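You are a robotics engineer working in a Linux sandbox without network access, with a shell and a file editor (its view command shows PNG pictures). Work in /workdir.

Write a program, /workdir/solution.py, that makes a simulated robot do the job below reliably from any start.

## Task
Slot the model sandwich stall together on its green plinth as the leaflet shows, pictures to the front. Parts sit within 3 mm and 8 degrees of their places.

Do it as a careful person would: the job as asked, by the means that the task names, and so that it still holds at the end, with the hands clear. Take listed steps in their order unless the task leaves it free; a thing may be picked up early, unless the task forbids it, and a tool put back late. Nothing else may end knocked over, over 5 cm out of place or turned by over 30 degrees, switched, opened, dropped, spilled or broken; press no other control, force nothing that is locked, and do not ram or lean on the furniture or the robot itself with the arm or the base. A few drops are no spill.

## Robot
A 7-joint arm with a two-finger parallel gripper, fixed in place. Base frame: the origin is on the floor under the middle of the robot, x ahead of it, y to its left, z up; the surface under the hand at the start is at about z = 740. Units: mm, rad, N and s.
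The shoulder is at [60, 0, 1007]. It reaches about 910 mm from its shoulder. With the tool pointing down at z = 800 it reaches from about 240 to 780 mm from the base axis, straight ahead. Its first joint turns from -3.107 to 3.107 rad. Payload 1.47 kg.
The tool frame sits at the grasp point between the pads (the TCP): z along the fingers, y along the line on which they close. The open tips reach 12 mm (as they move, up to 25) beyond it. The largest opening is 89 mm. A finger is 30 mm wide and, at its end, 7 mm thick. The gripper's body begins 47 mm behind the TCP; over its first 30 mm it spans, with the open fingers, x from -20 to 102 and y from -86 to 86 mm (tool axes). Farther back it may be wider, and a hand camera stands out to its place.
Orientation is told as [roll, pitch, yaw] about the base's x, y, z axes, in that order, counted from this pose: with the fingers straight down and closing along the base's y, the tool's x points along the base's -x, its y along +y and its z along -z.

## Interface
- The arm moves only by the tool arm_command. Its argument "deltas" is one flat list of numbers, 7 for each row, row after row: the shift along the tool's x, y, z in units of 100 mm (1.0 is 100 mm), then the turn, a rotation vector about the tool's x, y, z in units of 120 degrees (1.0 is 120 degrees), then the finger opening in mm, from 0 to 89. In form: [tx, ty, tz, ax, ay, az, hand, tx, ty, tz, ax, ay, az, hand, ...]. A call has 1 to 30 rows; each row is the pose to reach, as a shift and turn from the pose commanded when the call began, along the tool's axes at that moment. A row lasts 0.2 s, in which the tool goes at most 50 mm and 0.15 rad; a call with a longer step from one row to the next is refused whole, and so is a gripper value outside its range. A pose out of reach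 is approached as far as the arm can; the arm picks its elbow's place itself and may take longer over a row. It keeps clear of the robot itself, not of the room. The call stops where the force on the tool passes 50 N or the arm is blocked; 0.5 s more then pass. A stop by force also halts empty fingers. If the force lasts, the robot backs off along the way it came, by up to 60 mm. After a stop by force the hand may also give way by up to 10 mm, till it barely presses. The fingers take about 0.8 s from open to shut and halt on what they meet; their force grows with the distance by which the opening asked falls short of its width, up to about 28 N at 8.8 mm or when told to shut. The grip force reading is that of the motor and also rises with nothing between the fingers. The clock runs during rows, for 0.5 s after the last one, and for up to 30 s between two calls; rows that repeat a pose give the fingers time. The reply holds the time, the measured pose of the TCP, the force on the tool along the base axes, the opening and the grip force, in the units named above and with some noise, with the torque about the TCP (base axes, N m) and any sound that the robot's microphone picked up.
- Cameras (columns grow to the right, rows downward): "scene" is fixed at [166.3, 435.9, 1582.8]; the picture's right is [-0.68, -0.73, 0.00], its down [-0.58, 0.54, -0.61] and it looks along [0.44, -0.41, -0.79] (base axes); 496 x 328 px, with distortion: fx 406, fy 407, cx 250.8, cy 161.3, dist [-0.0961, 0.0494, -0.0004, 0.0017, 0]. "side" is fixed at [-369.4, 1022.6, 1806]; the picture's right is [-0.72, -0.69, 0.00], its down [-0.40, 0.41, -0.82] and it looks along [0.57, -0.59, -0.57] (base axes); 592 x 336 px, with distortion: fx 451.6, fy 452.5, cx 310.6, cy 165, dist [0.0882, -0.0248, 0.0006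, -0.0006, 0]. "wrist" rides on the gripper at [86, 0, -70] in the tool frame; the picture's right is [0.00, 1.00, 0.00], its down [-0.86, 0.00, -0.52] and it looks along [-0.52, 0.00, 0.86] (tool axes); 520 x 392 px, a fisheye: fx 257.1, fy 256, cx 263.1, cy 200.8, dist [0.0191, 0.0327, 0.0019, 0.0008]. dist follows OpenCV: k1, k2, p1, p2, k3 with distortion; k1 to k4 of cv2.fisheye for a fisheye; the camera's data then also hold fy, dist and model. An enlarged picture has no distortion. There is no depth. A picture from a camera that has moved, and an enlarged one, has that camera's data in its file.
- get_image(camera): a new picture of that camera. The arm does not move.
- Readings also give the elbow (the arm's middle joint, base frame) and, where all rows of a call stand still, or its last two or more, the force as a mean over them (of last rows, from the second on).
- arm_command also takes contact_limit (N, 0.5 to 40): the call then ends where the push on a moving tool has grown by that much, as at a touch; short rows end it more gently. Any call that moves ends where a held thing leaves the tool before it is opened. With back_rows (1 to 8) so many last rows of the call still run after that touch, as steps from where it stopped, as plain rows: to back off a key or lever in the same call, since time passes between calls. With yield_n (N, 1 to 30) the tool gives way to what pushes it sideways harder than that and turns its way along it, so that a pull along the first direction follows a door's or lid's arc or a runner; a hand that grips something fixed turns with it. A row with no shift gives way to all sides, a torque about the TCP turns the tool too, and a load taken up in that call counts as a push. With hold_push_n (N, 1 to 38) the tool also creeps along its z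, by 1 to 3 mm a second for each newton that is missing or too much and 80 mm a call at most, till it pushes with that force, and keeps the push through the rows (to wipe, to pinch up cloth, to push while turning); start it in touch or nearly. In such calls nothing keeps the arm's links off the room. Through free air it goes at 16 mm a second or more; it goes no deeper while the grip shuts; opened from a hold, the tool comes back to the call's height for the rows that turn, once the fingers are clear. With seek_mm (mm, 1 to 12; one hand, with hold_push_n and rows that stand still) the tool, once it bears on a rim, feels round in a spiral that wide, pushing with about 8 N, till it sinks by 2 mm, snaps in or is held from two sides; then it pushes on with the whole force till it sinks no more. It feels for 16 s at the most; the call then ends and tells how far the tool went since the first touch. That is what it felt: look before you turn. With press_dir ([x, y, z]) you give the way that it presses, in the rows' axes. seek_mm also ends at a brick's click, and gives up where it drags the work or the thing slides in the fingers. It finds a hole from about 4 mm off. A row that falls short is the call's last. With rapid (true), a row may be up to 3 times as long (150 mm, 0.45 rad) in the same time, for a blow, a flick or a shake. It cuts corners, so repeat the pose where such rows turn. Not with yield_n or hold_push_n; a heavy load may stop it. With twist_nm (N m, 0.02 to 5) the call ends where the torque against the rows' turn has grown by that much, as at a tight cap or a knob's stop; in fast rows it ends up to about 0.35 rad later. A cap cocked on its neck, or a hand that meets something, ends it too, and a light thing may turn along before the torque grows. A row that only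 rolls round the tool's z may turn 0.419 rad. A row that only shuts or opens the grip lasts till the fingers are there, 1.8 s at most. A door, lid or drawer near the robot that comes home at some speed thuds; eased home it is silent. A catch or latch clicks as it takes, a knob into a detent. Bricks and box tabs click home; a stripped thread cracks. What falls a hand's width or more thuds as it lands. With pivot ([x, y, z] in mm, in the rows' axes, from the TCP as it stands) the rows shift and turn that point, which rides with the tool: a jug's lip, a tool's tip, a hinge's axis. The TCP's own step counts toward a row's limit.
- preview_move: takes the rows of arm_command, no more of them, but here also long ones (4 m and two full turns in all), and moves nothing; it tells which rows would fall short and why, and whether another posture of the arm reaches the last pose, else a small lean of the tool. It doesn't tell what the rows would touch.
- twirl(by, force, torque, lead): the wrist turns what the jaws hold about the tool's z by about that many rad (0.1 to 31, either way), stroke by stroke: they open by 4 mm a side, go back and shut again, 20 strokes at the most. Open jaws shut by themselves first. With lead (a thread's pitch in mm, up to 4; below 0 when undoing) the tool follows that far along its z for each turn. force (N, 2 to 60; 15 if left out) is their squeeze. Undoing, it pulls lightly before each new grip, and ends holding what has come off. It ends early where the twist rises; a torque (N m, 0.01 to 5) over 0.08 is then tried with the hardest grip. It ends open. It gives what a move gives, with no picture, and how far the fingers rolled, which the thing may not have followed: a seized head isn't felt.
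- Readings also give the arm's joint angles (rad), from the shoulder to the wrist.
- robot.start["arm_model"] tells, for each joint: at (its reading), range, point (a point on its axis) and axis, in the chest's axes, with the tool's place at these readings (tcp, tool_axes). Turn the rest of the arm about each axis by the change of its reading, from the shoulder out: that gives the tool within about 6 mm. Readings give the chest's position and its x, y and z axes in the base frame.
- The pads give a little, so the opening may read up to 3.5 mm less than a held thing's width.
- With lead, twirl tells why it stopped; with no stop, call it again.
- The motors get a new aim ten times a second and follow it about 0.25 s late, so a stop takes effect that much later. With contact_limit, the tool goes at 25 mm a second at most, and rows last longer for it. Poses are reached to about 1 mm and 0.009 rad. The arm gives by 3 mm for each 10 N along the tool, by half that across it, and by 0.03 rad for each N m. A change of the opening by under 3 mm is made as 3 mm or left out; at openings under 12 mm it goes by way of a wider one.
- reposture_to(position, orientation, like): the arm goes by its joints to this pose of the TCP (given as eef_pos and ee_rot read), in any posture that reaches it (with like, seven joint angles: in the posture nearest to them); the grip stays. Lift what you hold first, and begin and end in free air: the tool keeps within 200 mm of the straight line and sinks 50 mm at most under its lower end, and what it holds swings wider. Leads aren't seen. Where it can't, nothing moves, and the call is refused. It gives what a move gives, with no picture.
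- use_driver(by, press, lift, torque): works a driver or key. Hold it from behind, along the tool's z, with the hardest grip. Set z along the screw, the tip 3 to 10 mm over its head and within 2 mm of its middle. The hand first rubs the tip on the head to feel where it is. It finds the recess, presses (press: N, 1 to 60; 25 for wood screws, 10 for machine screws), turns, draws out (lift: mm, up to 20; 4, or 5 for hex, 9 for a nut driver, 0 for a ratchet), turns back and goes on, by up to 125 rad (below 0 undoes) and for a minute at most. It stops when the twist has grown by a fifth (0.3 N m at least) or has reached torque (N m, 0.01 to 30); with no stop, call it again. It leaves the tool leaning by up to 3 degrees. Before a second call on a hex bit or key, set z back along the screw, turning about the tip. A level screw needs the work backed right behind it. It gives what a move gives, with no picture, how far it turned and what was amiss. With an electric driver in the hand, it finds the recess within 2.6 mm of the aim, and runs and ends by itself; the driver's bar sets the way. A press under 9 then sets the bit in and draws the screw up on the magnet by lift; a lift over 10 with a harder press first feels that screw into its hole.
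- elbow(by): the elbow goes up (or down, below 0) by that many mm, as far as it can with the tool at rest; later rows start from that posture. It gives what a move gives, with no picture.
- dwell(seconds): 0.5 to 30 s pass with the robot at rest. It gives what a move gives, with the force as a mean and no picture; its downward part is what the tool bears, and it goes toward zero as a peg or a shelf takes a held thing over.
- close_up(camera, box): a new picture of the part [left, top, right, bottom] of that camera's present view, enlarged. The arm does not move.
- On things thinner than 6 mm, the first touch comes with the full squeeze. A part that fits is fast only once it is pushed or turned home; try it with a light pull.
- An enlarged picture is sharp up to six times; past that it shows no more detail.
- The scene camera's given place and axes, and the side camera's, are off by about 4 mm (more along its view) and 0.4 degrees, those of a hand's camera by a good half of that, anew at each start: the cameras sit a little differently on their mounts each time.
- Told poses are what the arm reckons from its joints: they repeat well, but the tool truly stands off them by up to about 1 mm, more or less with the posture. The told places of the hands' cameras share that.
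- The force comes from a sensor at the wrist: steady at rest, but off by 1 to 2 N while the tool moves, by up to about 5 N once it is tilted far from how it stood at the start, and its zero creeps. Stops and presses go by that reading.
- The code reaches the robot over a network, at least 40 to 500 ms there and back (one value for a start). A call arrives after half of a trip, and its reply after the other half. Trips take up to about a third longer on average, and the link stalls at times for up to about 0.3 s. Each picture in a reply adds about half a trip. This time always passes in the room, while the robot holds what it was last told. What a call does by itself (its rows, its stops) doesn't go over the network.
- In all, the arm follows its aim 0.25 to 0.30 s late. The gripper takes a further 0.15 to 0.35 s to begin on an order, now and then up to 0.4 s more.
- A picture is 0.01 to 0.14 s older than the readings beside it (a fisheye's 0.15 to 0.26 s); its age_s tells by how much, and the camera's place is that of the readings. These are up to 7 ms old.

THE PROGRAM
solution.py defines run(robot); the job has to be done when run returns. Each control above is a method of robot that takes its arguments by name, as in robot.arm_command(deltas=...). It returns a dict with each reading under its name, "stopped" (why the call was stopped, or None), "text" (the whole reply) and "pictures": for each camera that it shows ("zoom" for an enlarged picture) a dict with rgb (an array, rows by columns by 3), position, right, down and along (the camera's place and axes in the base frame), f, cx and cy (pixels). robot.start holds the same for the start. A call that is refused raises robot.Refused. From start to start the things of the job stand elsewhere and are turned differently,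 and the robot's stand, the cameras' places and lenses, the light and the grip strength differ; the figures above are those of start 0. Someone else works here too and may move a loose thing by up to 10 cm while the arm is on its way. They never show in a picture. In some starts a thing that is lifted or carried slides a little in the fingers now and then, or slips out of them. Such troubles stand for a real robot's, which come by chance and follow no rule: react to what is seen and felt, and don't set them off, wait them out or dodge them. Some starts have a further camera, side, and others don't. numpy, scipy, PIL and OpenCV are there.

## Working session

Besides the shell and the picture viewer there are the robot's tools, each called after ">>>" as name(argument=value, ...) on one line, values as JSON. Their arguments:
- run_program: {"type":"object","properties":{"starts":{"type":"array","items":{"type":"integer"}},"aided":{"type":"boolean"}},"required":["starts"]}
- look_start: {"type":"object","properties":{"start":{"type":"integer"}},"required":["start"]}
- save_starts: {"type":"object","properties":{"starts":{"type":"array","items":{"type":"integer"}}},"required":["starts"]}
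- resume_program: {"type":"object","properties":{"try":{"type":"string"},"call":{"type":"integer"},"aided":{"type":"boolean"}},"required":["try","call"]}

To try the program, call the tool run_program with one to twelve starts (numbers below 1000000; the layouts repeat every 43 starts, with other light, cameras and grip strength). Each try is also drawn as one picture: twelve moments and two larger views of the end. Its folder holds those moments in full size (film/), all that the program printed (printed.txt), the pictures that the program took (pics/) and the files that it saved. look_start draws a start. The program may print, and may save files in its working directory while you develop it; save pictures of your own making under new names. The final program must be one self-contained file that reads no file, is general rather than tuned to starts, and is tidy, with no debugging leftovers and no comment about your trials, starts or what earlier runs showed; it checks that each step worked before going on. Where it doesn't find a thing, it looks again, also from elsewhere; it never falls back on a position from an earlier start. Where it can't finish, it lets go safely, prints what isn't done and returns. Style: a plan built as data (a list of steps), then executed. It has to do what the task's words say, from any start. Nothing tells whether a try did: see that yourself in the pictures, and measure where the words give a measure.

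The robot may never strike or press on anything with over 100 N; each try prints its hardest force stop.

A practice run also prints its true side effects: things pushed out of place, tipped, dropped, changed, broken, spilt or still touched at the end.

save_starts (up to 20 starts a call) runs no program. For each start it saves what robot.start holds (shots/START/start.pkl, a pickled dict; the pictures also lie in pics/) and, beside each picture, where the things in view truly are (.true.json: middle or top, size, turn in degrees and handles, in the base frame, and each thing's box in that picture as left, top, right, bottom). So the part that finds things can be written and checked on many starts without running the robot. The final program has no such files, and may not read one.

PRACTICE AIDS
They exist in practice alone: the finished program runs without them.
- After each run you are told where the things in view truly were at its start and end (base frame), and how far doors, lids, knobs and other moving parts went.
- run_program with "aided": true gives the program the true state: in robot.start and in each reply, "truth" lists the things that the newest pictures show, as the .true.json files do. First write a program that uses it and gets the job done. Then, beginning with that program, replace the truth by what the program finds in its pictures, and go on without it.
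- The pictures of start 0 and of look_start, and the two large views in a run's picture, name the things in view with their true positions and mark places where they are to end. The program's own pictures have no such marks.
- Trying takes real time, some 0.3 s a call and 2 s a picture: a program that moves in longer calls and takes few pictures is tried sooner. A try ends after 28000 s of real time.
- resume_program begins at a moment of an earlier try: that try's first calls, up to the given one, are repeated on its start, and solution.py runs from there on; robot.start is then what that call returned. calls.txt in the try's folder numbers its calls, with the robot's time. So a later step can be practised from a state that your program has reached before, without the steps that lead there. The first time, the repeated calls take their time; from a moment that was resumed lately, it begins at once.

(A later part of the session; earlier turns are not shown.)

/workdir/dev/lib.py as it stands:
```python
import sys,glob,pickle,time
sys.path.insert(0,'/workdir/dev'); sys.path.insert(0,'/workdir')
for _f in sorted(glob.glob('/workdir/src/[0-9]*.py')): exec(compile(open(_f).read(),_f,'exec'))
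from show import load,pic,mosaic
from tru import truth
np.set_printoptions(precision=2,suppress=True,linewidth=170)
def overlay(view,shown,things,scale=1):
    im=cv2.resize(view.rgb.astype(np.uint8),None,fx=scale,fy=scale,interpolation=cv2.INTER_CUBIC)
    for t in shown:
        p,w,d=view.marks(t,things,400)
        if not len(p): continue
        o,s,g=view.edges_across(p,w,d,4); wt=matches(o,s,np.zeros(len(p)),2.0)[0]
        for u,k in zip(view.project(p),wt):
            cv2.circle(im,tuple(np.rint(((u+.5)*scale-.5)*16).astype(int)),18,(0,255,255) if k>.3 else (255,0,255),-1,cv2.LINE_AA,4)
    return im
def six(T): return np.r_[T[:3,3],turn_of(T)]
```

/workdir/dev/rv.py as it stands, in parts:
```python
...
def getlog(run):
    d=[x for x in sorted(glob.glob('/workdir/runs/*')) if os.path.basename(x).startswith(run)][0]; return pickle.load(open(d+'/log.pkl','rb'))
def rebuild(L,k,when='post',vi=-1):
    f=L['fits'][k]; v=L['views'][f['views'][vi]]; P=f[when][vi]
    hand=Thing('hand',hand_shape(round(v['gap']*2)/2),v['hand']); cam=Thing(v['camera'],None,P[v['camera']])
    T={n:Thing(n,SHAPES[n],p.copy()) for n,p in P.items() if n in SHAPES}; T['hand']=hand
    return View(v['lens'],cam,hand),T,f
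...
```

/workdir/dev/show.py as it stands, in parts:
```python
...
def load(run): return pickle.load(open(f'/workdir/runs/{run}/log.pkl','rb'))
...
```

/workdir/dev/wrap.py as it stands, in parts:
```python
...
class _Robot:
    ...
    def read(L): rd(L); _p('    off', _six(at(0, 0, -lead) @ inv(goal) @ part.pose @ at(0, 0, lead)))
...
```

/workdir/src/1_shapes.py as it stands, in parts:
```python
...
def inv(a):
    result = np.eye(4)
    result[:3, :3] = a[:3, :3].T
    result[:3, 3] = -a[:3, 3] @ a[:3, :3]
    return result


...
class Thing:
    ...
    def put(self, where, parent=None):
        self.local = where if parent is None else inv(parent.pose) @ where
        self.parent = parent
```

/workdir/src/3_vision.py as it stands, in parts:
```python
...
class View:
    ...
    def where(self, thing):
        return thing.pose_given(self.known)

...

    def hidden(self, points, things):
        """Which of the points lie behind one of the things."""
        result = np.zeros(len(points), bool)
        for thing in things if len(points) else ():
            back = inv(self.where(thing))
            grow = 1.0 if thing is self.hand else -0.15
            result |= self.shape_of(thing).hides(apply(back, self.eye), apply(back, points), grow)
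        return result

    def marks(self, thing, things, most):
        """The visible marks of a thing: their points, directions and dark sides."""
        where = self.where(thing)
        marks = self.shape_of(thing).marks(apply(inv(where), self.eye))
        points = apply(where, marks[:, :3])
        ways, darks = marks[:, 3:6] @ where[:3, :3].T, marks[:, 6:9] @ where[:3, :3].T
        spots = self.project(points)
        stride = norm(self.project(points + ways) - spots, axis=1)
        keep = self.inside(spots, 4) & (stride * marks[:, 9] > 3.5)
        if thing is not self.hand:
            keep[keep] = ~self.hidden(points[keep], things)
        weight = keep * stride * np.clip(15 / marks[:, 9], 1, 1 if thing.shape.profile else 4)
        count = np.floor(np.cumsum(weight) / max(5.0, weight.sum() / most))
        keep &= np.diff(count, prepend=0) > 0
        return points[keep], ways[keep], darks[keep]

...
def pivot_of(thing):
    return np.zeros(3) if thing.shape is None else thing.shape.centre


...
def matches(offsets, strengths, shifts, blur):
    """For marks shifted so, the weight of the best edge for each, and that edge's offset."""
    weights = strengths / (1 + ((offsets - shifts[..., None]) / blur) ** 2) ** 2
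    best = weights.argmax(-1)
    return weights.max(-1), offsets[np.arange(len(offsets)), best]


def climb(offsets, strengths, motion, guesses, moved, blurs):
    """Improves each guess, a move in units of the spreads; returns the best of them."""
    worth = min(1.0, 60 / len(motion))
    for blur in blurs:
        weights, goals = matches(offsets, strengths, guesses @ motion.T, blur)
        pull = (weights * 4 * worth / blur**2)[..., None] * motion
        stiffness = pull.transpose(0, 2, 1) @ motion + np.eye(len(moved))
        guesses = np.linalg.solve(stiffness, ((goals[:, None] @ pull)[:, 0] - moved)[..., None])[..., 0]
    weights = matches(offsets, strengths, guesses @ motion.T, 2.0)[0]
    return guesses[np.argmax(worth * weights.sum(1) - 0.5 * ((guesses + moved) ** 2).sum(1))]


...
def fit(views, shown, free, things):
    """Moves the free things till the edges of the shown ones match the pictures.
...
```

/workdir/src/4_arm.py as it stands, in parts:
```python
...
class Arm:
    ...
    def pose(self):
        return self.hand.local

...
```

View /workdir/m.png

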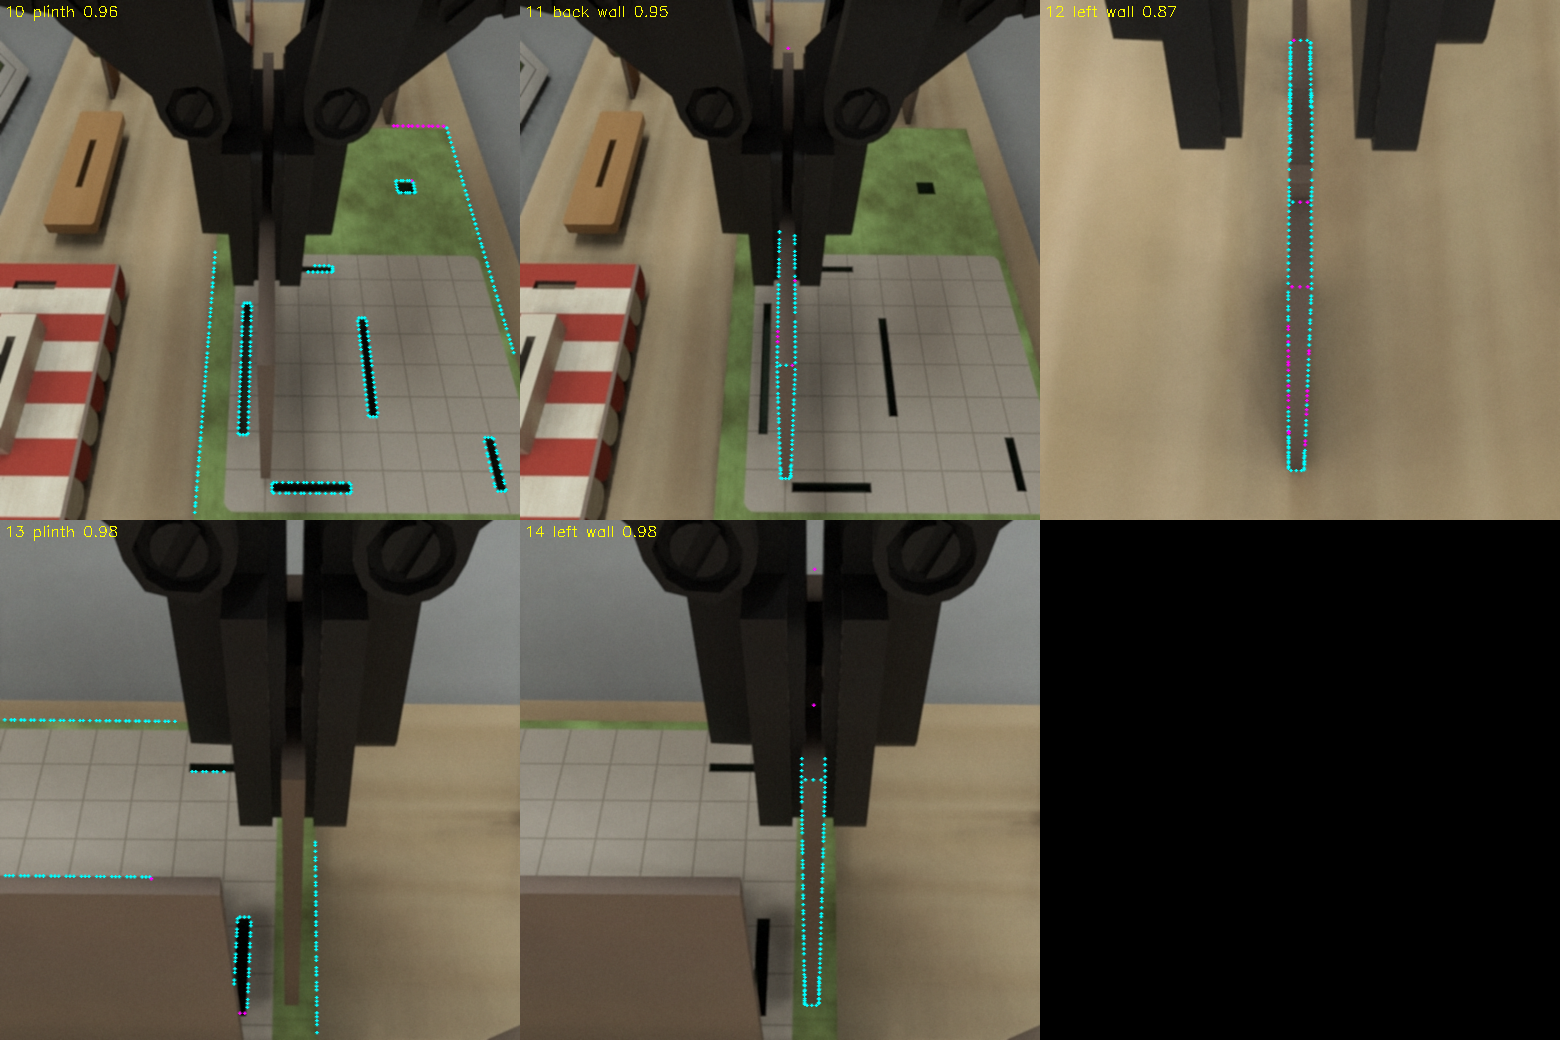

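```bash
cd /workdir; ls runs; ls runs/011*; cat runs/011*/trace.txt | cut -c1-220; cat dev/show.py
```

```text
002_start1
005_start2
006_start2
007_start2
008_start2
009_start26
009_start8
010_start2
011_start2
calls.txt
film
film.png
log.pkl
pics
printed.txt
solution.py
trace.txt
[1 9] arm_com 30  [ 504.8  -97.1 1025.8] [ -0.3  -0.3 135.4] F [-0.2 -0.1  0. ] g 30.4 0.0 j [-0.39 -0.08  0.17  1.96  0.02  1.26  0.55]  
[2 16] arm_com 30  [552.1  65.3 992.2] [  0.2   0.1 -89.9] F [-0.1 -0.1  0.4] g 30.4 0.0 j [-0.18  0.07  0.32  1.89 -0.02  1.18 -1.42]  
[3 18] arm_com 2  [551.8  67.  992.2] [  0.2   0.1 -90. ] F [0.  0.1 0.3] g 30.4 0.1 j [-0.17  0.07  0.32  1.89 -0.02  1.18 -1.42]  
[4 18]   fit#0 v[1] q=1.00 plinth:[ 1.3  -1.08  1.14  0.    0.   -0.28]
[4 18]   fit#1 v[1] q=1.00 plinth:[-0.01 -0.01  0.07  0.12  0.34  0.  ]
[4 18] >> calibrate
[5 18]   fit#2 v[2] q=0.94 wrist:[-0.19  1.69  3.86 -0.05 -0.05 -0.17]
[6 23] arm_com 5  [550.3  41.3 924.7] [  0.   0. -90.] F [0.  0.1 0. ] g 30.4 0.1 j [-0.2   0.12  0.29  2.03 -0.04  1.   -1.46]  mean force: [0.07, 0.0, 0.09]
[7 23]   fit#3 v[3] q=1.00 plinth:[ 4.56 -0.61 -2.07  0.    0.    0.13]
[7 23]   fit#4 v[3, 2] q=0.99 plinth:[ 1.17 -0.43 -0.5   0.    0.    0.08] wrist:[ 0.05 -0.82  0.4  -0.41 -0.08 -0.14]
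[8 28] arm_com 16  [523.9  62.6 923.2] [   0.1    0.  -179.9] F [0.1 0.1 0.3] g 30.4 0.1 j [-0.1   0.04  0.24  2.12 -0.02  0.98  0.14]  mean force: [0.07, -0.01, 0.12]
[9 28]   fit#5 v[4] q=1.00 plinth:[-2.5  -1.92  0.65  0.    0.    0.04]
[9 28]   fit#6 v[3, 4, 2] q=0.93 plinth:[-0.54  1.39  0.27  0.    0.    0.05] wrist:[ 0.07  0.93 -0.45  0.49 -0.08 -0.16]
[10 33] arm_com 16  [550.4  91.1 923.3] [-0.2 -0.2 89.9] F [ 0.1 -0.1  0.1] g 30.4 0.0 j [ 0.01  0.14  0.18  2.   -0.03  0.99  1.77]  mean force: [0.11, -0.11, 0.24]
[11 33]   fit#7 v[5] q=1.00 plinth:[-0.04  1.47 -0.38  0.    0.    0.  ]
[11 33]   fit#8 v[3, 4, 5, 2] q=0.92 plinth:[ 0.81 -0.73  0.24 -0.   -0.   -0.08] wrist:[-0.09  0.46 -0.26  0.25  0.13  0.21]
[11 33] << calibrate (array([-0.15,  2.26,  3.54,  0.29, -0.09, -0.26]), array([550.04,  64.21, 771.43,  -0.  ,  -0.  , -90.06])) cpu 1.6
[11 33] >> choose back wall
[11 33] << choose (array([-0.,  0., 77.,  0., -0.,  0.]), 3) cpu 0.0
[11 33] >> pick back wall
[12 40] arm_com 25  [680.  246.6 880.8] [   0.     0.  -106.4] F [-0.1 -0.1  0.4] g 13.3 0.1 j [ 0.04  0.86  0.58  1.14 -0.45  1.26 -0.69]  
[13 42] arm_com 6  [685.7 263.6 872.2] [  0.1   0.5 -89.9] F [0.1 0.  0.2] g 13.3 0.1 j [ 0.07  0.93  0.62  1.06 -0.5   1.28 -0.96]  mean force: [0.08, -0.06, 0.24]
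[14 42]   fit#9 v[6] q=0.95 back wall:[-0.21 -0.21 -0.07  0.04  0.06 -0.05]
[15 46] arm_com 5 {'contact_limit': 5} [685.8 264.5 837.2] [  0.3   0.  -89.9] F [ 0.3 -0.1  0.2] g 13.3 0.0 j [ 0.05  0.97  0.63  1.1  -0.55  1.22 -0.93]  mean force: [0.26, -0.06, 0.15]
[16 48] arm_com 3 {'contact_limit': 5} [685.  264.8 832. ] [  0.1   0.  -90.3] F [0.2 0.  0.2] g 13.3 0.0 j [ 0.05  0.98  0.63  1.1  -0.55  1.22 -0.92]  mean force: [0.21, -0.08, 0.11]
[17 50] arm_com 4  [685.1 264.8 832.2] [  0.1   0.  -90.3] F [0.3 0.1 0.2] g 2.9 20.9 j [ 0.05  0.98  0.63  1.1  -0.55  1.22 -0.92]  mean force: [0.26, -0.08, 0.23]
[18 52] arm_com 7  [685.  264.2 852.9] [  0.1   0.  -90.3] F [0.2 0.  0.1] g 2.9 21.0 j [ 0.05  0.95  0.63  1.08 -0.53  1.25 -0.93]  mean force: [0.1, -0.01, -0.02]
[18 52] >> seat back wall
[19 57] arm_com 18  [587.1 104.9 865.4] [  0.1   0.  -89.9] F [0.1 0.1 0.1] g 2.9 20.8 j [-0.47  0.44  0.74  1.9  -0.36  0.94 -1.13]  mean force: [0.25, 0.01, -0.16]
[20 57]   fit#10 v[7] q=0.96 plinth:[ 0.56  0.11 -0.78  0.    0.    0.11]
[20 57]   fit#11 v[7] q=0.95 back wall:[ 0.83  0.06  0.86  0.05  0.29 -0.03]
[21 60] arm_com 5  [595.1 105.  859.2] [  0.1   0.  -89.9] F [ 0.1 -0.1 -0.1] g 2.9 20.7 j [-0.45  0.47  0.73  1.87 -0.39  0.94 -1.12]  mean force: [0.2, -0.02, -0.02]
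[21 60]     off [-0.3  -0.11 12.74  0.02  0.36 -0.01]
[22 62] arm_com 7 {'contact_limit': 4} [595.3 105.2 848.1] [  0.1   0.  -89.9] F [-0.2  0.1  0.7] g 2.9 20.7 j [-0.44  0.49  0.71  1.88 -0.4   0.92 -1.11] stopped in row 7: the force on the tool changed by as much as was
[22 62]     off [-0.5   0.09  1.64  0.02  0.36 -0.01]
[22 62] >> release back wall
[23 64] arm_com 4  [595.4 105.2 848.1] [  0.1   0.  -89.9] F [ 0.4  0.2 -0.1] g 12.8 0.1 j [-0.44  0.49  0.71  1.88 -0.4   0.92 -1.11]  mean force: [0.3, 0.23, 0.09]
[24 66] arm_com 7  [594.7 105.2 883.3] [  0.1   0.  -89.9] F [ 0.1 -0.1 -0.2] g 12.8 0.0 j [-0.46  0.43  0.74  1.85 -0.35  0.99 -1.14]  mean force: [0.08, -0.03, 0.18]
[24 66] >> choose left wall
[24 66] << choose (array([-0.,  0., 80.,  0., -0.,  0.]), 3) cpu 0.0
[24 66] >> pick left wall
[25 71] arm_com 16  [600.9 304.2 874.6] [ -0.1   0.  -90.1] F [0.2 0.  0.3] g 12.8 0.0 j [ 0.02  0.7   0.67  1.46 -0.46  1.13 -0.79]  mean force: [0.27, -0.02, 0.04]
[26 71]   fit#12 v[8] q=0.87 left wall:[0.15 0.01 0.5  0.15 0.14 0.04]
[27 74] arm_com 5 {'contact_limit': 5} [600.9 303.7 840.6] [  0.5  -0.1 -90. ] F [0.1 0.1 0.2] g 12.8 0.1 j [ 0.01  0.75  0.67  1.51 -0.52  1.06 -0.76]  mean force: [0.09, 0.05, 0.21]
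[28 76] arm_com 3 {'contact_limit': 5} [600.1 304.7 835.7] [  0.3   0.3 -90. ] F [ 0.2 -0.1  0.1] g 12.8 0.1 j [ 0.01  0.76  0.67  1.51 -0.51  1.05 -0.76]  mean force: [0.18, 0.19, 0.07]
[29 78] arm_com 4  [600.1 304.7 835.8] [  0.2   0.3 -90. ] F [0.1 0.2 0.2] g 2.9 20.8 j [ 0.01  0.76  0.67  1.51 -0.51  1.05 -0.76]  mean force: [0.13, 0.11, 0.09]
[30 80] arm_com 7  [600.  304.9 855.6] [  0.2   0.3 -90. ] F [0.2 0.1 0. ] g 2.9 20.9 j [ 0.01  0.73  0.69  1.5  -0.49  1.09 -0.77]  mean force: [0.2, 0.06, 0.03]
[30 80] >> seat left wall
[31 89] arm_com 30  [574.9 199.4 912. ] [   2.    -1.5 -157.6] F [0.3 0.3 0. ] g 2.9 21.3 j [-0.05  0.38  0.5   1.75 -0.24  1.09  0.15]  
[32 93] arm_com 15  [569.  163.7 868.6] [   0.     0.2 -179.9] F [0.1 0.1 0.1] g 2.9 21.1 j [-0.12  0.35  0.47  1.92 -0.2   0.91  0.45]  mean force: [0.28, 0.14, 0.02]
[33 93]   fit#13 v[9] q=0.98 plinth:[-0.87 -2.39 -1.74 -0.   -0.   -0.14]
[33 93]   fit#14 v[9] q=0.98 left wall:[-0.14  0.13  0.81  0.11  0.02 -0.03]
[34 96] arm_com 6  [570.  150.6 861.8] [  -0.2    0.2 -179.9] F [0.1 1.1 2.7] g 2.9 21.0 j [-0.14  0.36  0.46  1.94 -0.2   0.89  0.42]  mean force: [0.08, 1.09, 2.59]
[34 96]     off [ 0.14  0.41 14.02 -0.18 -0.06  0.15]
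[35 97] arm_com 3  [570.4 150.8 861.8] [  -0.1    0.  -179.9] F [-1.1  0.7  5.8] g 2.9 21.3 j [-0.14  0.36  0.46  1.94 -0.2   0.89  0.42]  mean force: [-1.06, 0.57, 5.64]
[35 97]     off [ 0.1   0.3  14.03 -0.12 -0.29  0.15]
[36 99] arm_com 3  [570.7 151.3 861.8] [  -0.1   -0.1 -179.9] F [-1.8  0.2  7.5] g 2.9 21.5 j [-0.13  0.36  0.46  1.93 -0.2   0.89  0.42]  mean force: [-1.96, 0.24, 7.51]
[36 99]     off [-0.02 -0.2  14.03 -0.12 -0.4   0.15]
[37 100] arm_com 7 {'contact_limit': 4} [571.4 151.2 860.9] [   0.1    0.1 -179.9] F [ 0.1 -0.3  0. ] g 2.9 21.2 j [-0.13  0.36  0.46  1.93 -0.2   0.89  0.43] stopped in row 3: the force on the tool changed by as much as
[37 100]     off [-1.08  0.26 13.13  0.11 -0.17  0.15]
[38 101] arm_com 1  [570.3 151.1 863.2] [   0.     0.1 -179.9] F [ 0.4 -0.3  0.1] g 2.9 20.6 j [-0.13  0.35  0.46  1.94 -0.2   0.89  0.42]  
[38 101]     off [ 0.02  0.18 15.42 -0.01 -0.17  0.15]
[39 103] arm_com 3  [569.8 152.1 864.2] [   0.     0.1 -179.9] F [0.4 0.2 0. ] g 2.9 20.7 j [-0.13  0.35  0.46  1.94 -0.2   0.89  0.43]  mean force: [0.23, 0.09, 0.01]
[39 103]     off [ 0.52 -0.82 16.42 -0.01 -0.17  0.15]
[40 105] arm_com 3  [570.4 151.2 863.2] [   0.     0.2 -179.9] F [0.1 0.  0.1] g 2.9 21.3 j [-0.13  0.36  0.46  1.94 -0.2   0.89  0.42]  mean force: [0.2, 0.08, -0.05]
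[40 105]     off [-0.17  0.08 15.42 -0.01 -0.11  0.15]
[41 106] arm_com 8 {'contact_limit': 4} [570.8 151.7 861. ] [   0.     0.1 -179.9] F [ 0.3  0.5 -0.2] g 2.9 21.1 j [-0.13  0.36  0.46  1.94 -0.2   0.89  0.43] stopped in row 4: the force on the tool changed by as much as
[41 106]     off [-0.48 -0.42 13.22 -0.01 -0.17  0.15]
[42 108] arm_com 1  [570.7 151.2 863.2] [   0.     0.2 -179.9] F [ 0.1 -0.1  0.1] g 2.9 21.2 j [-0.13  0.36  0.46  1.94 -0.2   0.89  0.42]  
[42 108]     off [-0.47  0.08 15.42 -0.01 -0.11  0.15]
[43 109] arm_com 3  [569.8 150.6 864.2] [   0.     0.1 -179.9] F [0.2 0.3 0. ] g 2.9 21.3 j [-0.13  0.35  0.46  1.94 -0.2   0.89  0.42]  mean force: [0.07, -0.02, -0.01]
[43 109]     off [ 0.52  0.68 16.42 -0.01 -0.17  0.15]
[44 111] arm_com 3  [569.8 152.2 863.1] [   0.     0.2 -179.9] F [ 0.2 -0.1  0.2] g 2.9 20.7 j [-0.13  0.35  0.46  1.94 -0.2   0.89  0.43]  mean force: [0.15, 0.1, -0.01]
[44 111]     off [ 0.43 -0.92 15.32 -0.01 -0.11  0.15]
[45 112] arm_com 3  [570.4 151.3 862.9] [   0.     0.1 -179.9] F [ 0.2  0.2 -0.2] g 2.9 21.1 j [-0.13  0.36  0.46  1.94 -0.2   0.89  0.42]  mean force: [0.1, 0.07, -0.08]
[45 112]     off [-0.08 -0.02 15.12 -0.01 -0.17  0.15]
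[46 114] arm_com 8 {'contact_limit': 4} [570.3 151.2 860.9] [   0.     0.1 -179.9] F [0.5 0.2 0.2] g 2.9 21.4 j [-0.13  0.36  0.45  1.94 -0.2   0.89  0.42] stopped in row 4: the force on the tool changed by as much as wa
[46 114]     off [ 0.02  0.08 13.12 -0.01 -0.17  0.15]
[47 115] arm_com 1  [570.4 151.1 862.8] [   0.     0.1 -179.9] F [-0.1  0.   0. ] g 2.9 21.5 j [-0.13  0.35  0.45  1.94 -0.2   0.89  0.42]  
[47 115]     off [-0.08  0.18 15.02 -0.01 -0.17  0.15]
[48 117] arm_com 3  [569.5 150.7 863.9] [   0.     0.2 -179.9] F [ 0.1 -0.1 -0.1] g 2.9 21.1 j [-0.13  0.35  0.46  1.94 -0.2   0.89  0.42]  mean force: [0.12, -0.06, -0.15]
[48 117]     off [ 0.73  0.58 16.12 -0.01 -0.11  0.15]
[49 118] arm_com 8 {'contact_limit': 4} [570.3 150.8 860.8] [   0.     0.2 -179.9] F [ 0.3  0.2 -0.1] g 2.9 21.3 j [-0.13  0.36  0.45  1.94 -0.2   0.89  0.42] stopped in row 4: the force on the tool changed by as much as
[49 118]     off [-0.07  0.48 13.02 -0.01 -0.11  0.15]
[50 120] arm_com 1  [570.  150.6 863. ] [   0.     0.2 -179.9] F [ 0.1  0.2 -0.2] g 2.9 21.3 j [-0.13  0.35  0.45  1.94 -0.2   0.89  0.42]  
[50 120]     off [ 0.23  0.68 15.22 -0.01 -0.11  0.15]
[51 121] arm_com 3  [570.  150.6 862.9] [   0.     0.2 -179.9] F [0.2 0.1 0. ] g 2.9 21.2 j [-0.13  0.35  0.45  1.94 -0.2   0.89  0.42]  mean force: [0.15, 0.09, -0.11]
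[51 121]     off [ 0.23  0.68 15.12 -0.01 -0.11  0.15]
[52 123] arm_com 3  [570.2 152.  863.8] [   0.     0.1 -179.9] F [ 0.2 -0.1 -0.1] g 2.9 21.1 j [-0.13  0.35  0.45  1.94 -0.2   0.89  0.42]  mean force: [0.13, -0.04, 0.06]
[52 123]     off [ 0.12 -0.72 16.02 -0.01 -0.17  0.15]
[53 124] arm_com 3  [570.2 152.  863.8] [   0.     0.2 -179.9] F [ 0.4 -0.2 -0.1] g 2.9 20.9 j [-0.13  0.35  0.45  1.94 -0.2   0.89  0.42]  mean force: [0.16, -0.06, 0.04]
[53 124]     off [ 0.03 -0.72 16.02 -0.01 -0.11  0.15]
[54 126] arm_com 3  [569.4 151.4 863. ] [   0.     0.2 -179.9] F [ 0.   0.  -0.3] g 2.9 20.5 j [-0.13  0.35  0.45  1.94 -0.2   0.89  0.42]  mean force: [0.14, -0.03, -0.19]
[54 126]     off [ 0.83 -0.12 15.22 -0.01 -0.11  0.15]
[55 128] arm_com 8 {'contact_limit': 4} [569.7 151.8 860.9] [   0.     0.2 -179.9] F [ 0.3  0.1 -0.1] g 2.9 21.3 j [-0.13  0.36  0.45  1.94 -0.2   0.88  0.42] stopped in row 4: the force on the tool changed by as much as
[55 128]     off [ 0.53 -0.52 13.12 -0.01 -0.11  0.15]
[56 129] arm_com 1  [569.2 151.5 863.3] [   0.     0.2 -179.9] F [0.2 0.  0.2] g 2.9 20.7 j [-0.13  0.35  0.45  1.94 -0.2   0.89  0.42]  
[56 129]     off [ 1.03 -0.22 15.52 -0.01 -0.11  0.15]
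[57 130] arm_com 3  [570.5 151.3 863. ] [   0.     0.1 -179.9] F [0.  0.1 0. ] g 2.9 20.9 j [-0.13  0.35  0.45  1.94 -0.2   0.89  0.42]  mean force: [0.09, -0.01, -0.01]
[57 130]     off [-0.18 -0.02 15.22 -0.01 -0.17  0.15]
[58 132] arm_com 8 {'contact_limit': 4} [570.4 151.2 860.9] [   0.     0.2 -179.9] F [0.3 0.  0.1] g 2.9 20.8 j [-0.12  0.36  0.45  1.94 -0.2   0.89  0.42] stopped in row 4: the force on the tool changed by as much as wa
[58 132]     off [-0.17  0.08 13.12 -0.01 -0.11  0.15]
[59 133] arm_com 1  [570.2 151.2 862.8] [   0.     0.1 -179.9] F [ 0.1  0.  -0.2] g 2.9 21.0 j [-0.13  0.35  0.45  1.94 -0.2   0.89  0.42]  
[59 133]     off [ 0.12  0.08 15.02 -0.01 -0.17  0.15]
[60 135] arm_com 3  [570.7 151.  863.8] [   0.     0.2 -179.9] F [ 0.2 -0.1  0. ] g 2.9 21.0 j [-0.13  0.35  0.45  1.94 -0.2   0.89  0.42]  mean force: [0.19, 0.1, -0.03]
[60 135]     off [-0.47  0.28 16.02 -0.01 -0.11  0.15]
[61 136] arm_com 3  [570.  149.7 863.7] [   0.     0.2 -179.9] F [0.2 0.  0.2] g 2.9 20.8 j [-0.13  0.35  0.45  1.94 -0.19  0.89  0.42]  mean force: [0.14, 0.06, 0.12]
[61 136]     off [ 0.23  1.58 15.92 -0.01 -0.11  0.15]
[62 138] arm_com 3  [569.6 150.4 863.8] [   0.     0.2 -179.9] F [ 0.1  0.3 -0.1] g 2.9 20.9 j [-0.13  0.35  0.45  1.94 -0.19  0.89  0.42]  mean force: [0.14, 0.23, 0.11]
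[62 138]     off [ 0.63  0.88 16.02 -0.01 -0.11  0.15]
[63 140] arm_com 8 {'contact_limit': 4} [570.1 150.7 860.9] [   0.     0.2 -179.9] F [ 0.5 -0.1  0.2] g 2.9 21.3 j [-0.12  0.36  0.45  1.94 -0.2   0.88  0.42] stopped in row 4: the force on the tool changed by as much as
[63 140]     off [ 0.13  0.58 13.12 -0.01 -0.11  0.15]
[64 141] arm_com 1  [569.8 150.5 862.8] [   0.     0.1 -179.9] F [ 0.3  0.  -0.2] g 2.9 21.2 j [-0.12  0.35  0.45  1.94 -0.19  0.89  0.42]  
[64 141]     off [ 0.52  0.78 15.02 -0.01 -0.17  0.15]
[65 142] arm_com 3  [570.5 151.9 863.6] [   0.     0.1 -179.9] F [ 0.4 -0.1 -0.2] g 2.9 20.8 j [-0.12  0.35  0.45  1.94 -0.19  0.89  0.42]  mean force: [0.22, 0.01, -0.02]
[65 142]     off [-0.18 -0.62 15.82 -0.01 -0.17  0.15]
[66 144] arm_com 8 {'contact_limit': 4} [570.5 151.9 860.8] [   0.     0.1 -179.9] F [0.1 0.  0.2] g 2.9 21.1 j [-0.12  0.36  0.45  1.94 -0.2   0.89  0.42] stopped in row 4: the force on the tool changed by as much as wa
[66 144]     off [-0.18 -0.62 13.02 -0.01 -0.17  0.15]
[67 145] arm_com 1  [570.5 151.9 862.9] [   0.     0.2 -179.9] F [ 0.1  0.  -0.3] g 2.9 21.1 j [-0.12  0.35  0.45  1.94 -0.2   0.89  0.42]  
[67 145]     off [-0.27 -0.62 15.12 -0.01 -0.11  0.15]
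[68 147] arm_com 3  [570.3 150.4 863.7] [   0.     0.2 -179.9] F [ 0.2 -0.3 -0.1] g 2.9 21.5 j [-0.12  0.35  0.45  1.94 -0.19  0.89  0.42]  mean force: [0.17, -0.1, -0.07]
[68 147]     off [-0.07  0.88 15.92 -0.01 -0.11  0.15]
[69 149] arm_com 8 {'contact_limit': 4} [570.6 150.7 860.9] [   0.     0.2 -179.9] F [-0.3 -0.3  0.8] g 2.9 21.2 j [-0.12  0.36  0.44  1.94 -0.2   0.88  0.42] stopped in row 4: the force on the tool changed by as much as
[69 149]     off [-0.37  0.58 13.12 -0.01 -0.11  0.15]
[70 150] arm_com 1  [570.6 150.7 862.9] [   0.     0.1 -179.9] F [ 0.2  0.2 -0.1] g 2.9 20.8 j [-0.12  0.35  0.45  1.94 -0.19  0.89  0.42]  
[70 150]     off [-0.28  0.58 15.12 -0.01 -0.17  0.15]
[71 151] arm_com 3  [569.3 152.3 863.7] [   0.     0.1 -179.9] F [0.1 0.1 0. ] g 2.9 21.6 j [-0.12  0.35  0.45  1.94 -0.19  0.89  0.42]  mean force: [0.12, -0.04, 0.1]
[71 151]     off [ 1.02 -1.02 15.92 -0.01 -0.17  0.15]
[72 153] arm_com 8 {'contact_limit': 4} [569.5 152.3 861.9] [   0.     0.2 -179.9] F [0.4 0.  0.3] g 2.9 20.5 j [-0.12  0.35  0.44  1.94 -0.19  0.89  0.42] stopped in row 3: the force on the tool changed by as much as wa
[72 153]     off [ 0.73 -1.02 14.12 -0.01 -0.11  0.15]
[73 154] arm_com 1  [569.6 152.4 864. ] [   0.     0.1 -179.9] F [0.2 0.2 0.1] g 2.9 20.8 j [-0.12  0.35  0.45  1.94 -0.19  0.89  0.42]  
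[73 154]     off [ 0.72 -1.12 16.22 -0.01 -0.17  0.15]
[74 156] arm_com 3  [570.8 150.8 864.8] [   0.     0.2 -179.9] F [0.2 0.2 0. ] g 2.9 21.0 j [-0.12  0.35  0.44  1.94 -0.19  0.89  0.42]  mean force: [0.15, 0.1, 0.09]
[74 156]     off [-0.57  0.48 17.02 -0.01 -0.11  0.15]
[75 157] arm_com 3  [570.2 149.3 864.7] [   0.     0.2 -179.9] F [0.1 0.2 0. ] g 2.9 21.1 j [-0.12  0.35  0.44  1.94 -0.19  0.89  0.41]  mean force: [0.14, 0.18, -0.04]
[75 157]     off [ 0.03  1.98 16.92 -0.01 -0.11  0.15]
[76 159] arm_com 3  [569.4 150.1 863.4] [   0.     0.1 -179.9] F [-0.1  0.   0.3] g 2.9 21.3 j [-0.12  0.35  0.44  1.94 -0.19  0.89  0.42]  mean force: [0.13, 0.03, -0.01]
[76 159]     off [ 0.92  1.18 15.62 -0.01 -0.17  0.15]
[77 161] arm_com 8 {'contact_limit': 4} [570.4 150.7 860.8] [   0.     0.2 -179.9] F [0.3 0.  0. ] g 2.9 21.1 j [-0.12  0.36  0.44  1.94 -0.19  0.88  0.42] stopped in row 4: the force on the tool changed by as much as wa
[77 161]     off [-0.17  0.58 13.02 -0.01 -0.11  0.15]
[78 162] arm_com 1  [569.4 150.1 862.7] [   0.     0.1 -179.9] F [ 0.2  0.1 -0.2] g 2.9 21.1 j [-0.12  0.35  0.44  1.94 -0.19  0.89  0.42]  
[78 162]     off [ 0.92  1.18 14.92 -0.01 -0.17  0.15]
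[79 164] arm_com 3  [569.8 151.5 863.5] [   0.     0.1 -179.9] F [ 0.1  0.1 -0.2] g 2.9 21.5 j [-0.12  0.35  0.44  1.94 -0.19  0.89  0.42]  mean force: [0.15, 0.11, -0.12]
[79 164]     off [ 0.52 -0.22 15.72 -0.01 -0.17  0.15]
[80 165] arm_com 8 {'contact_limit': 4} [570.4 151.8 860.8] [   0.     0.2 -179.9] F [0.1 0.  0.7] g 2.9 20.8 j [-0.12  0.36  0.44  1.94 -0.19  0.88  0.42] stopped in row 4: the force on the tool changed by as much as wa
[80 165]     off [-0.17 -0.52 13.02 -0.01 -0.11  0.15]
[81 166] arm_com 1  [570.4 151.5 862.8] [   0.     0.1 -179.9] F [ 0.2  0.1 -0.1] g 2.9 20.9 j [-0.12  0.35  0.44  1.94 -0.19  0.89  0.42]  
[81 166]     off [-0.08 -0.22 15.02 -0.01 -0.17  0.15]
[82 168] arm_com 3  [570.1 150.4 863.7] [   0.     0.2 -179.9] F [0.2 0.1 0. ] g 2.9 21.7 j [-0.12  0.35  0.44  1.94 -0.19  0.89  0.42]  mean force: [0.1, 0.26, 0.01]
[82 168]     off [ 0.13  0.88 15.92 -0.01 -0.11  0.15]
[83 170] arm_com 8 {'contact_limit': 4} [570.3 150.6 860.8] [   0.     0.1 -179.9] F [ 0.1 -0.1  0.4] g 2.9 21.3 j [-0.12  0.36  0.44  1.94 -0.19  0.88  0.42] stopped in row 4: the force on the tool changed by as much as
[83 170]     off [ 0.02  0.68 13.02 -0.01 -0.17  0.15]
[84 171] arm_com 1  [570.4 150.5 862.8] [   0.     0.1 -179.9] F [ 0.2  0.2 -0.4] g 2.9 21.1 j [-0.12  0.35  0.44  1.94 -0.19  0.89  0.42]  
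[84 171]     off [-0.08  0.78 15.02 -0.01 -0.17  0.15]
[85 172] arm_com 3  [569.5 150.  863.8] [   0.     0.1 -179.9] F [ 0.3  0.3 -0.1] g 2.9 20.7 j [-0.12  0.35  0.44  1.94 -0.19  0.89  0.41]  mean force: [0.23, 0.28, -0.12]
[85 172]     off [ 0.82  1.28 16.02 -0.01 -0.17  0.15]
[86 174] arm_com 8 {'contact_limit': 4} [570.2 150.4 860.7] [   0.     0.2 -179.9] F [0.  0.  1.1] g 2.9 21.6 j [-0.12  0.35  0.44  1.94 -0.19  0.88  0.42] stopped in row 4: the force on the tool changed by as much as wa
[86 174]     off [ 0.03  0.88 12.92 -0.01 -0.11  0.15]
[87 175] arm_com 1  [570.1 150.1 862.8] [   0.     0.1 -179.9] F [ 0.2  0.  -0.1] g 2.9 21.0 j [-0.12  0.35  0.44  1.94 -0.19  0.89  0.41]  
[87 175]     off [ 0.22  1.18 15.02 -0.01 -0.17  0.15]
[87 175] Traceback (most recent call last):
  File "solution.py", line 1276, in run
    try: _run0(_Robot(robot))
         ~~~~~^^^^^^^^^^^^^^^
  File "solution.py", line 1209, in run
    job.do(step)
    ~~~~~~^^^^^^
  File "solution.py", line 1174, in do
    self.seat(step, part, grip)
    ~~~~~~~~~^^^^^^^^^^^^^^^^^^
  File "solution.py", line 1255, in g
    r = f(self, *a, **k)
  File "solution.py", line 1109, in seat
    self.feel_in(step, part, turn)
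    ~~~~~~~~~~~~^^^^^^^^^^^^^^^^^^
  File "solution.py", line 1271, in _feel
    try: return _fi(self, step, part, turn, *a)
                ~~~^^^^^^^^^^^^^^^^^^^^^^^^^^^^
  File "solution.py", line 1156, in feel_in
    raise Trouble(f"the {part.name} does not go in")
<run_path>.Trouble: the left wall does not go in

import pickle,sys,cv2,numpy as np
def load(run): return pickle.load(open(f'/workdir/runs/{run}/log.pkl','rb'))
def mosaic(ims,cols,size=520,out='/workdir/m.png'):
    t=[]
    for tag,im in ims:
        s=size/max(im.shape[:2]); im=cv2.resize(im,None,fx=s,fy=s,interpolation=cv2.INTER_AREA if s<1 else cv2.INTER_CUBIC)
        c=np.zeros((size,size,3),np.uint8); c[:im.shape[0],:im.shape[1]]=im[:size,:size]
        cv2.putText(c,str(tag),(4,16),0,0.5,(255,255,0),1); t.append(c)
    while len(t)%cols: t.append(t[0]*0)
    cv2.imwrite(out,np.vstack([np.hstack(t[i:i+cols]) for i in range(0,len(t),cols)])[:,:,::-1])
def pic(L): return list(L['pictures'].values())[0] if 'pictures' in L else L
if __name__=='__main__':
    log=load(sys.argv[1]); cols=int(sys.argv[2]); size=int(sys.argv[3]); sel=sys.argv[4:]
    mosaic([(t,np.ascontiguousarray(pic(L)['rgb'][::-1,::-1] if pic(L)['rgb'].shape[1]==520 else pic(L)['rgb'])) for t,L in log if not sel or any(t.startswith(s) for s in sel)],cols,size)
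```

```bash
cd /workdir; python3 - <<'E'
import json,glob
f=sorted(glob.glob('shots/8/pics/*scene*.true.json'))[0]
d=json.load(open(f)); print(d.keys())
for t in d['things']: print({k:v for k,v in t.items() if k not in('box',)})
E
```

```text
dict_keys(['time_s', 'things'])
{'name': 'stall back wall', 'centre': [685.0, 315.0, 788.0], 'size': [96.0, 3.0, 84.0], 'yaw': -90.0, 'tilt': 0, 'foot_top_z': [746.0, 830.0]}
{'name': 'stall side wall', 'centre': [600.0, 355.0, 791.0], 'size': [42.0, 3.0, 90.0], 'yaw': -90.0, 'tilt': 0, 'foot_top_z': [746.0, 836.0]}
{'name': 'stall side wall', 'centre': [685.0, -125.0, 791.0], 'size': [42.0, 3.0, 90.0], 'yaw': -90.0, 'tilt': 0, 'foot_top_z': [746.0, 836.0]}
{'name': 'dotted stall panel', 'centre': [600.0, -85.0, 770.0], 'size': [96.0, 3.0, 48.0], 'yaw': -90.0, 'tilt': 0, 'foot_top_z': [746.0, 794.0]}
{'name': 'model chalkboard', 'centre': [515.0, -30.0, 771.0], 'size': [28.0, 3.0, 50.0], 'yaw': -90.0, 'tilt': 0, 'foot_top_z': [746.0, 796.0]}
{'name': 'dark tree half', 'centre': [685.0, -50.0, 787.0], 'size': [48.0, 3.0, 81.0], 'yaw': -90.0, 'tilt': 0, 'foot_top_z': [746.0, 827.0]}
{'name': 'stall counter', 'centre': [680.0, 40.0, 769.0], 'size': [86.0, 24.0, 6.0], 'yaw': -90.0, 'tilt': 0, 'foot_top_z': [766.0, 772.0]}
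{'name': 'striped stall roof', 'centre': [679.0, 167.0, 774.0], 'size': [116.0, 58.0, 22.0], 'yaw': -90.0, 'tilt': 0, 'foot_top_z': [763.0, 785.0]}
{'name': 'stall sign', 'centre': [515.0, 315.0, 767.0], 'size': [62.0, 3.0, 42.0], 'yaw': -90.0, 'tilt': 0, 'foot_top_z': [746.0, 788.0]}
{'name': 'pale tree half', 'centre': [600.0, 275.0, 780.0], 'size': [48.0, 3.0, 72.0], 'yaw': -90.0, 'tilt': 0, 'foot_top_z': [744.0, 816.0]}
{'name': 'model table', 'centre': [528.0, -233.0, 758.0], 'size': [34.0, 34.0, 37.0], 'yaw': -20.0, 'tilt': 180, 'foot_top_z': [740.0, 777.0]}
{'name': 'model parasol', 'centre': [469.0, -255.0, 772.0], 'size': [46.0, 46.0, 77.0], 'yaw': -97.0, 'tilt': 144, 'foot_top_z': [725.0, 818.0]}
```

View /workdir/runs/011_start2/film.png

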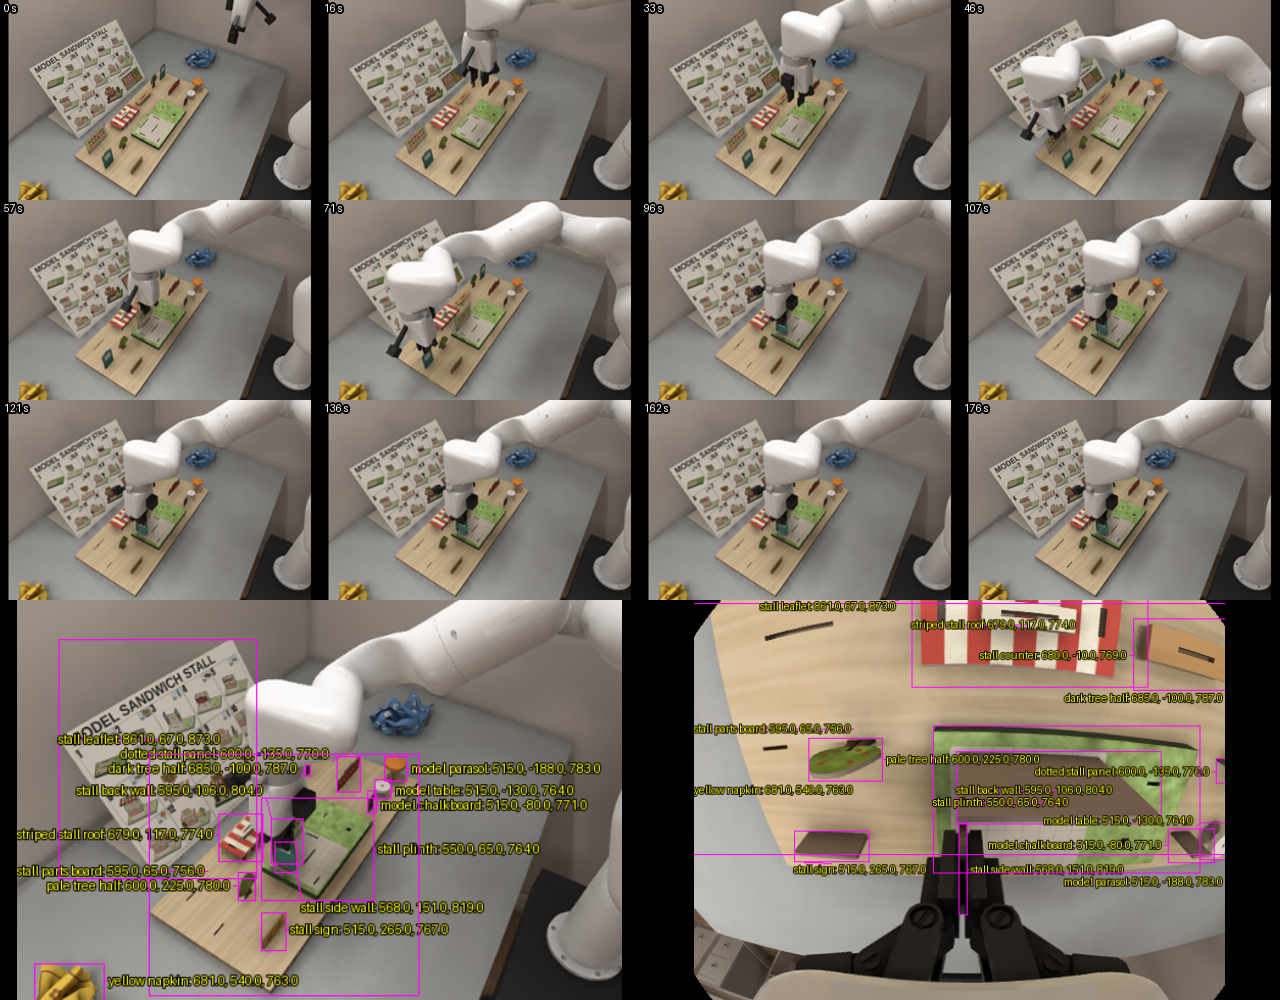

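```bash
cd /workdir; python3 - <<'E'
import re
p='src/3_vision.py'; s=open(p).read()
s=s.replace('''    def hidden(self, points, things):
        """Which of the points lie behind one of the things."""
        result = np.zeros(len(points), bool)
        for thing in things if len(points) else ():
            back = inv(self.where(thing))
            grow = 1.0 if thing is self.hand else -0.15
''','''    def hidden(self, points, owner, things):
        """Which of a thing's points lie behind itself, or behind or next to another thing."""
        result = np.zeros(len(points), bool)
        for thing in things if len(points) else ():
            back = inv(self.where(thing))
            grow = -0.15 if thing is owner else 1.3
''')
s=s.replace("self.hidden(points[keep], things)","self.hidden(points[keep], thing, things)")
s=s.replace('''def climb(offsets, strengths, motion, guesses, moved, blurs):
    """Improves each guess, a move in units of the spreads; returns the best of them."""
    worth = min(1.0, 60 / len(motion))
    for blur in blurs:
        weights, goals = matches(offsets, strengths, guesses @ motion.T, blur)
        pull = (weights * 4 * worth / blur**2)[..., None] * motion
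''','''def climb(offsets, strengths, motion, guesses, moved, blurs):
    """Improves each guess, a move in units of the spreads; returns the best of them."""
    worth = min(1.0, 60 / len(motion))
    for blur in blurs:
        weights, goals = matches(offsets, strengths, guesses @ motion.T, blur)
        pull = (weights * 4 * worth / (blur**2 + 5))[..., None] * motion
''')
open(p,'w').write(s)
E
cat > dev/v7.py <<'E'
from rv import *
L=getlog('011')
for k,sp,riders in ((10,(.7,.7,.15,0,0,.3),0),(13,(.7,.7,.15,0,0,.3),0),(13,(.7,.7,.15,0,0,.3),1),(13,(3,3,.15,0,0,1),1),(13,(3,3,.15,0,0,1),0),(11,(.7,.4,.2,.3,.7,.3),0),(14,(.7,.4,.2,.3,.7,.3),0),(9,(1,1,.2,1,.3,.5),0),(12,(1,1,.2,1,.3,.5),0)):
    v,T,f=rebuild(L,k,'pre'); t=T[f['shown'][0]]; b=t.pose.copy(); sh=[t]
    if riders: T['back wall'].put(T['back wall'].pose,t); sh.append(T['back wall'])
    q=fit([v],sh,{t:np.array(sp)},list(T.values())); print(k,t.name,round(q,2),six(inv(pose(pivot_of(t)))@inv(b)@t.pose@pose(pivot_of(t))),t.pose[:3,3])
E
cd dev; python3 v7.py
```

```text
10 plinth 0.94 [ 0.34  0.22 -0.09  0.    0.    0.18] [550.25  63.88 771.34]
13 plinth 1.0 [-0.8  -0.46  0.02 -0.   -0.   -0.02] [549.68  64.45 770.66]
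13 plinth 0.79 [-0.8  -1.14  0.01  0.    0.    0.36] [549.    64.45 770.65]
13 plinth 0.79 [-0.8  -1.16 -0.02  0.    0.    0.36] [548.98  64.45 770.63]
13 plinth 1.0 [-0.82 -0.52 -0.   -0.   -0.   -0.08] [549.62  64.47 770.64]
11 back wall 0.96 [ 0.98  0.05  0.03  0.04  0.45 -0.04] [586.98 103.75 788.76]
14 left wall 0.99 [ 0.27  0.13  0.03  0.1   0.24 -0.03] [567.9  163.4  788.95]
9 back wall 0.95 [-0.24 -0.2  -0.01  0.04  0.02 -0.05] [685.07 264.32 755.41]
12 left wall 0.87 [0.54 0.02 0.04 0.18 0.03 0.06] [600.42 303.64 755.47]
```

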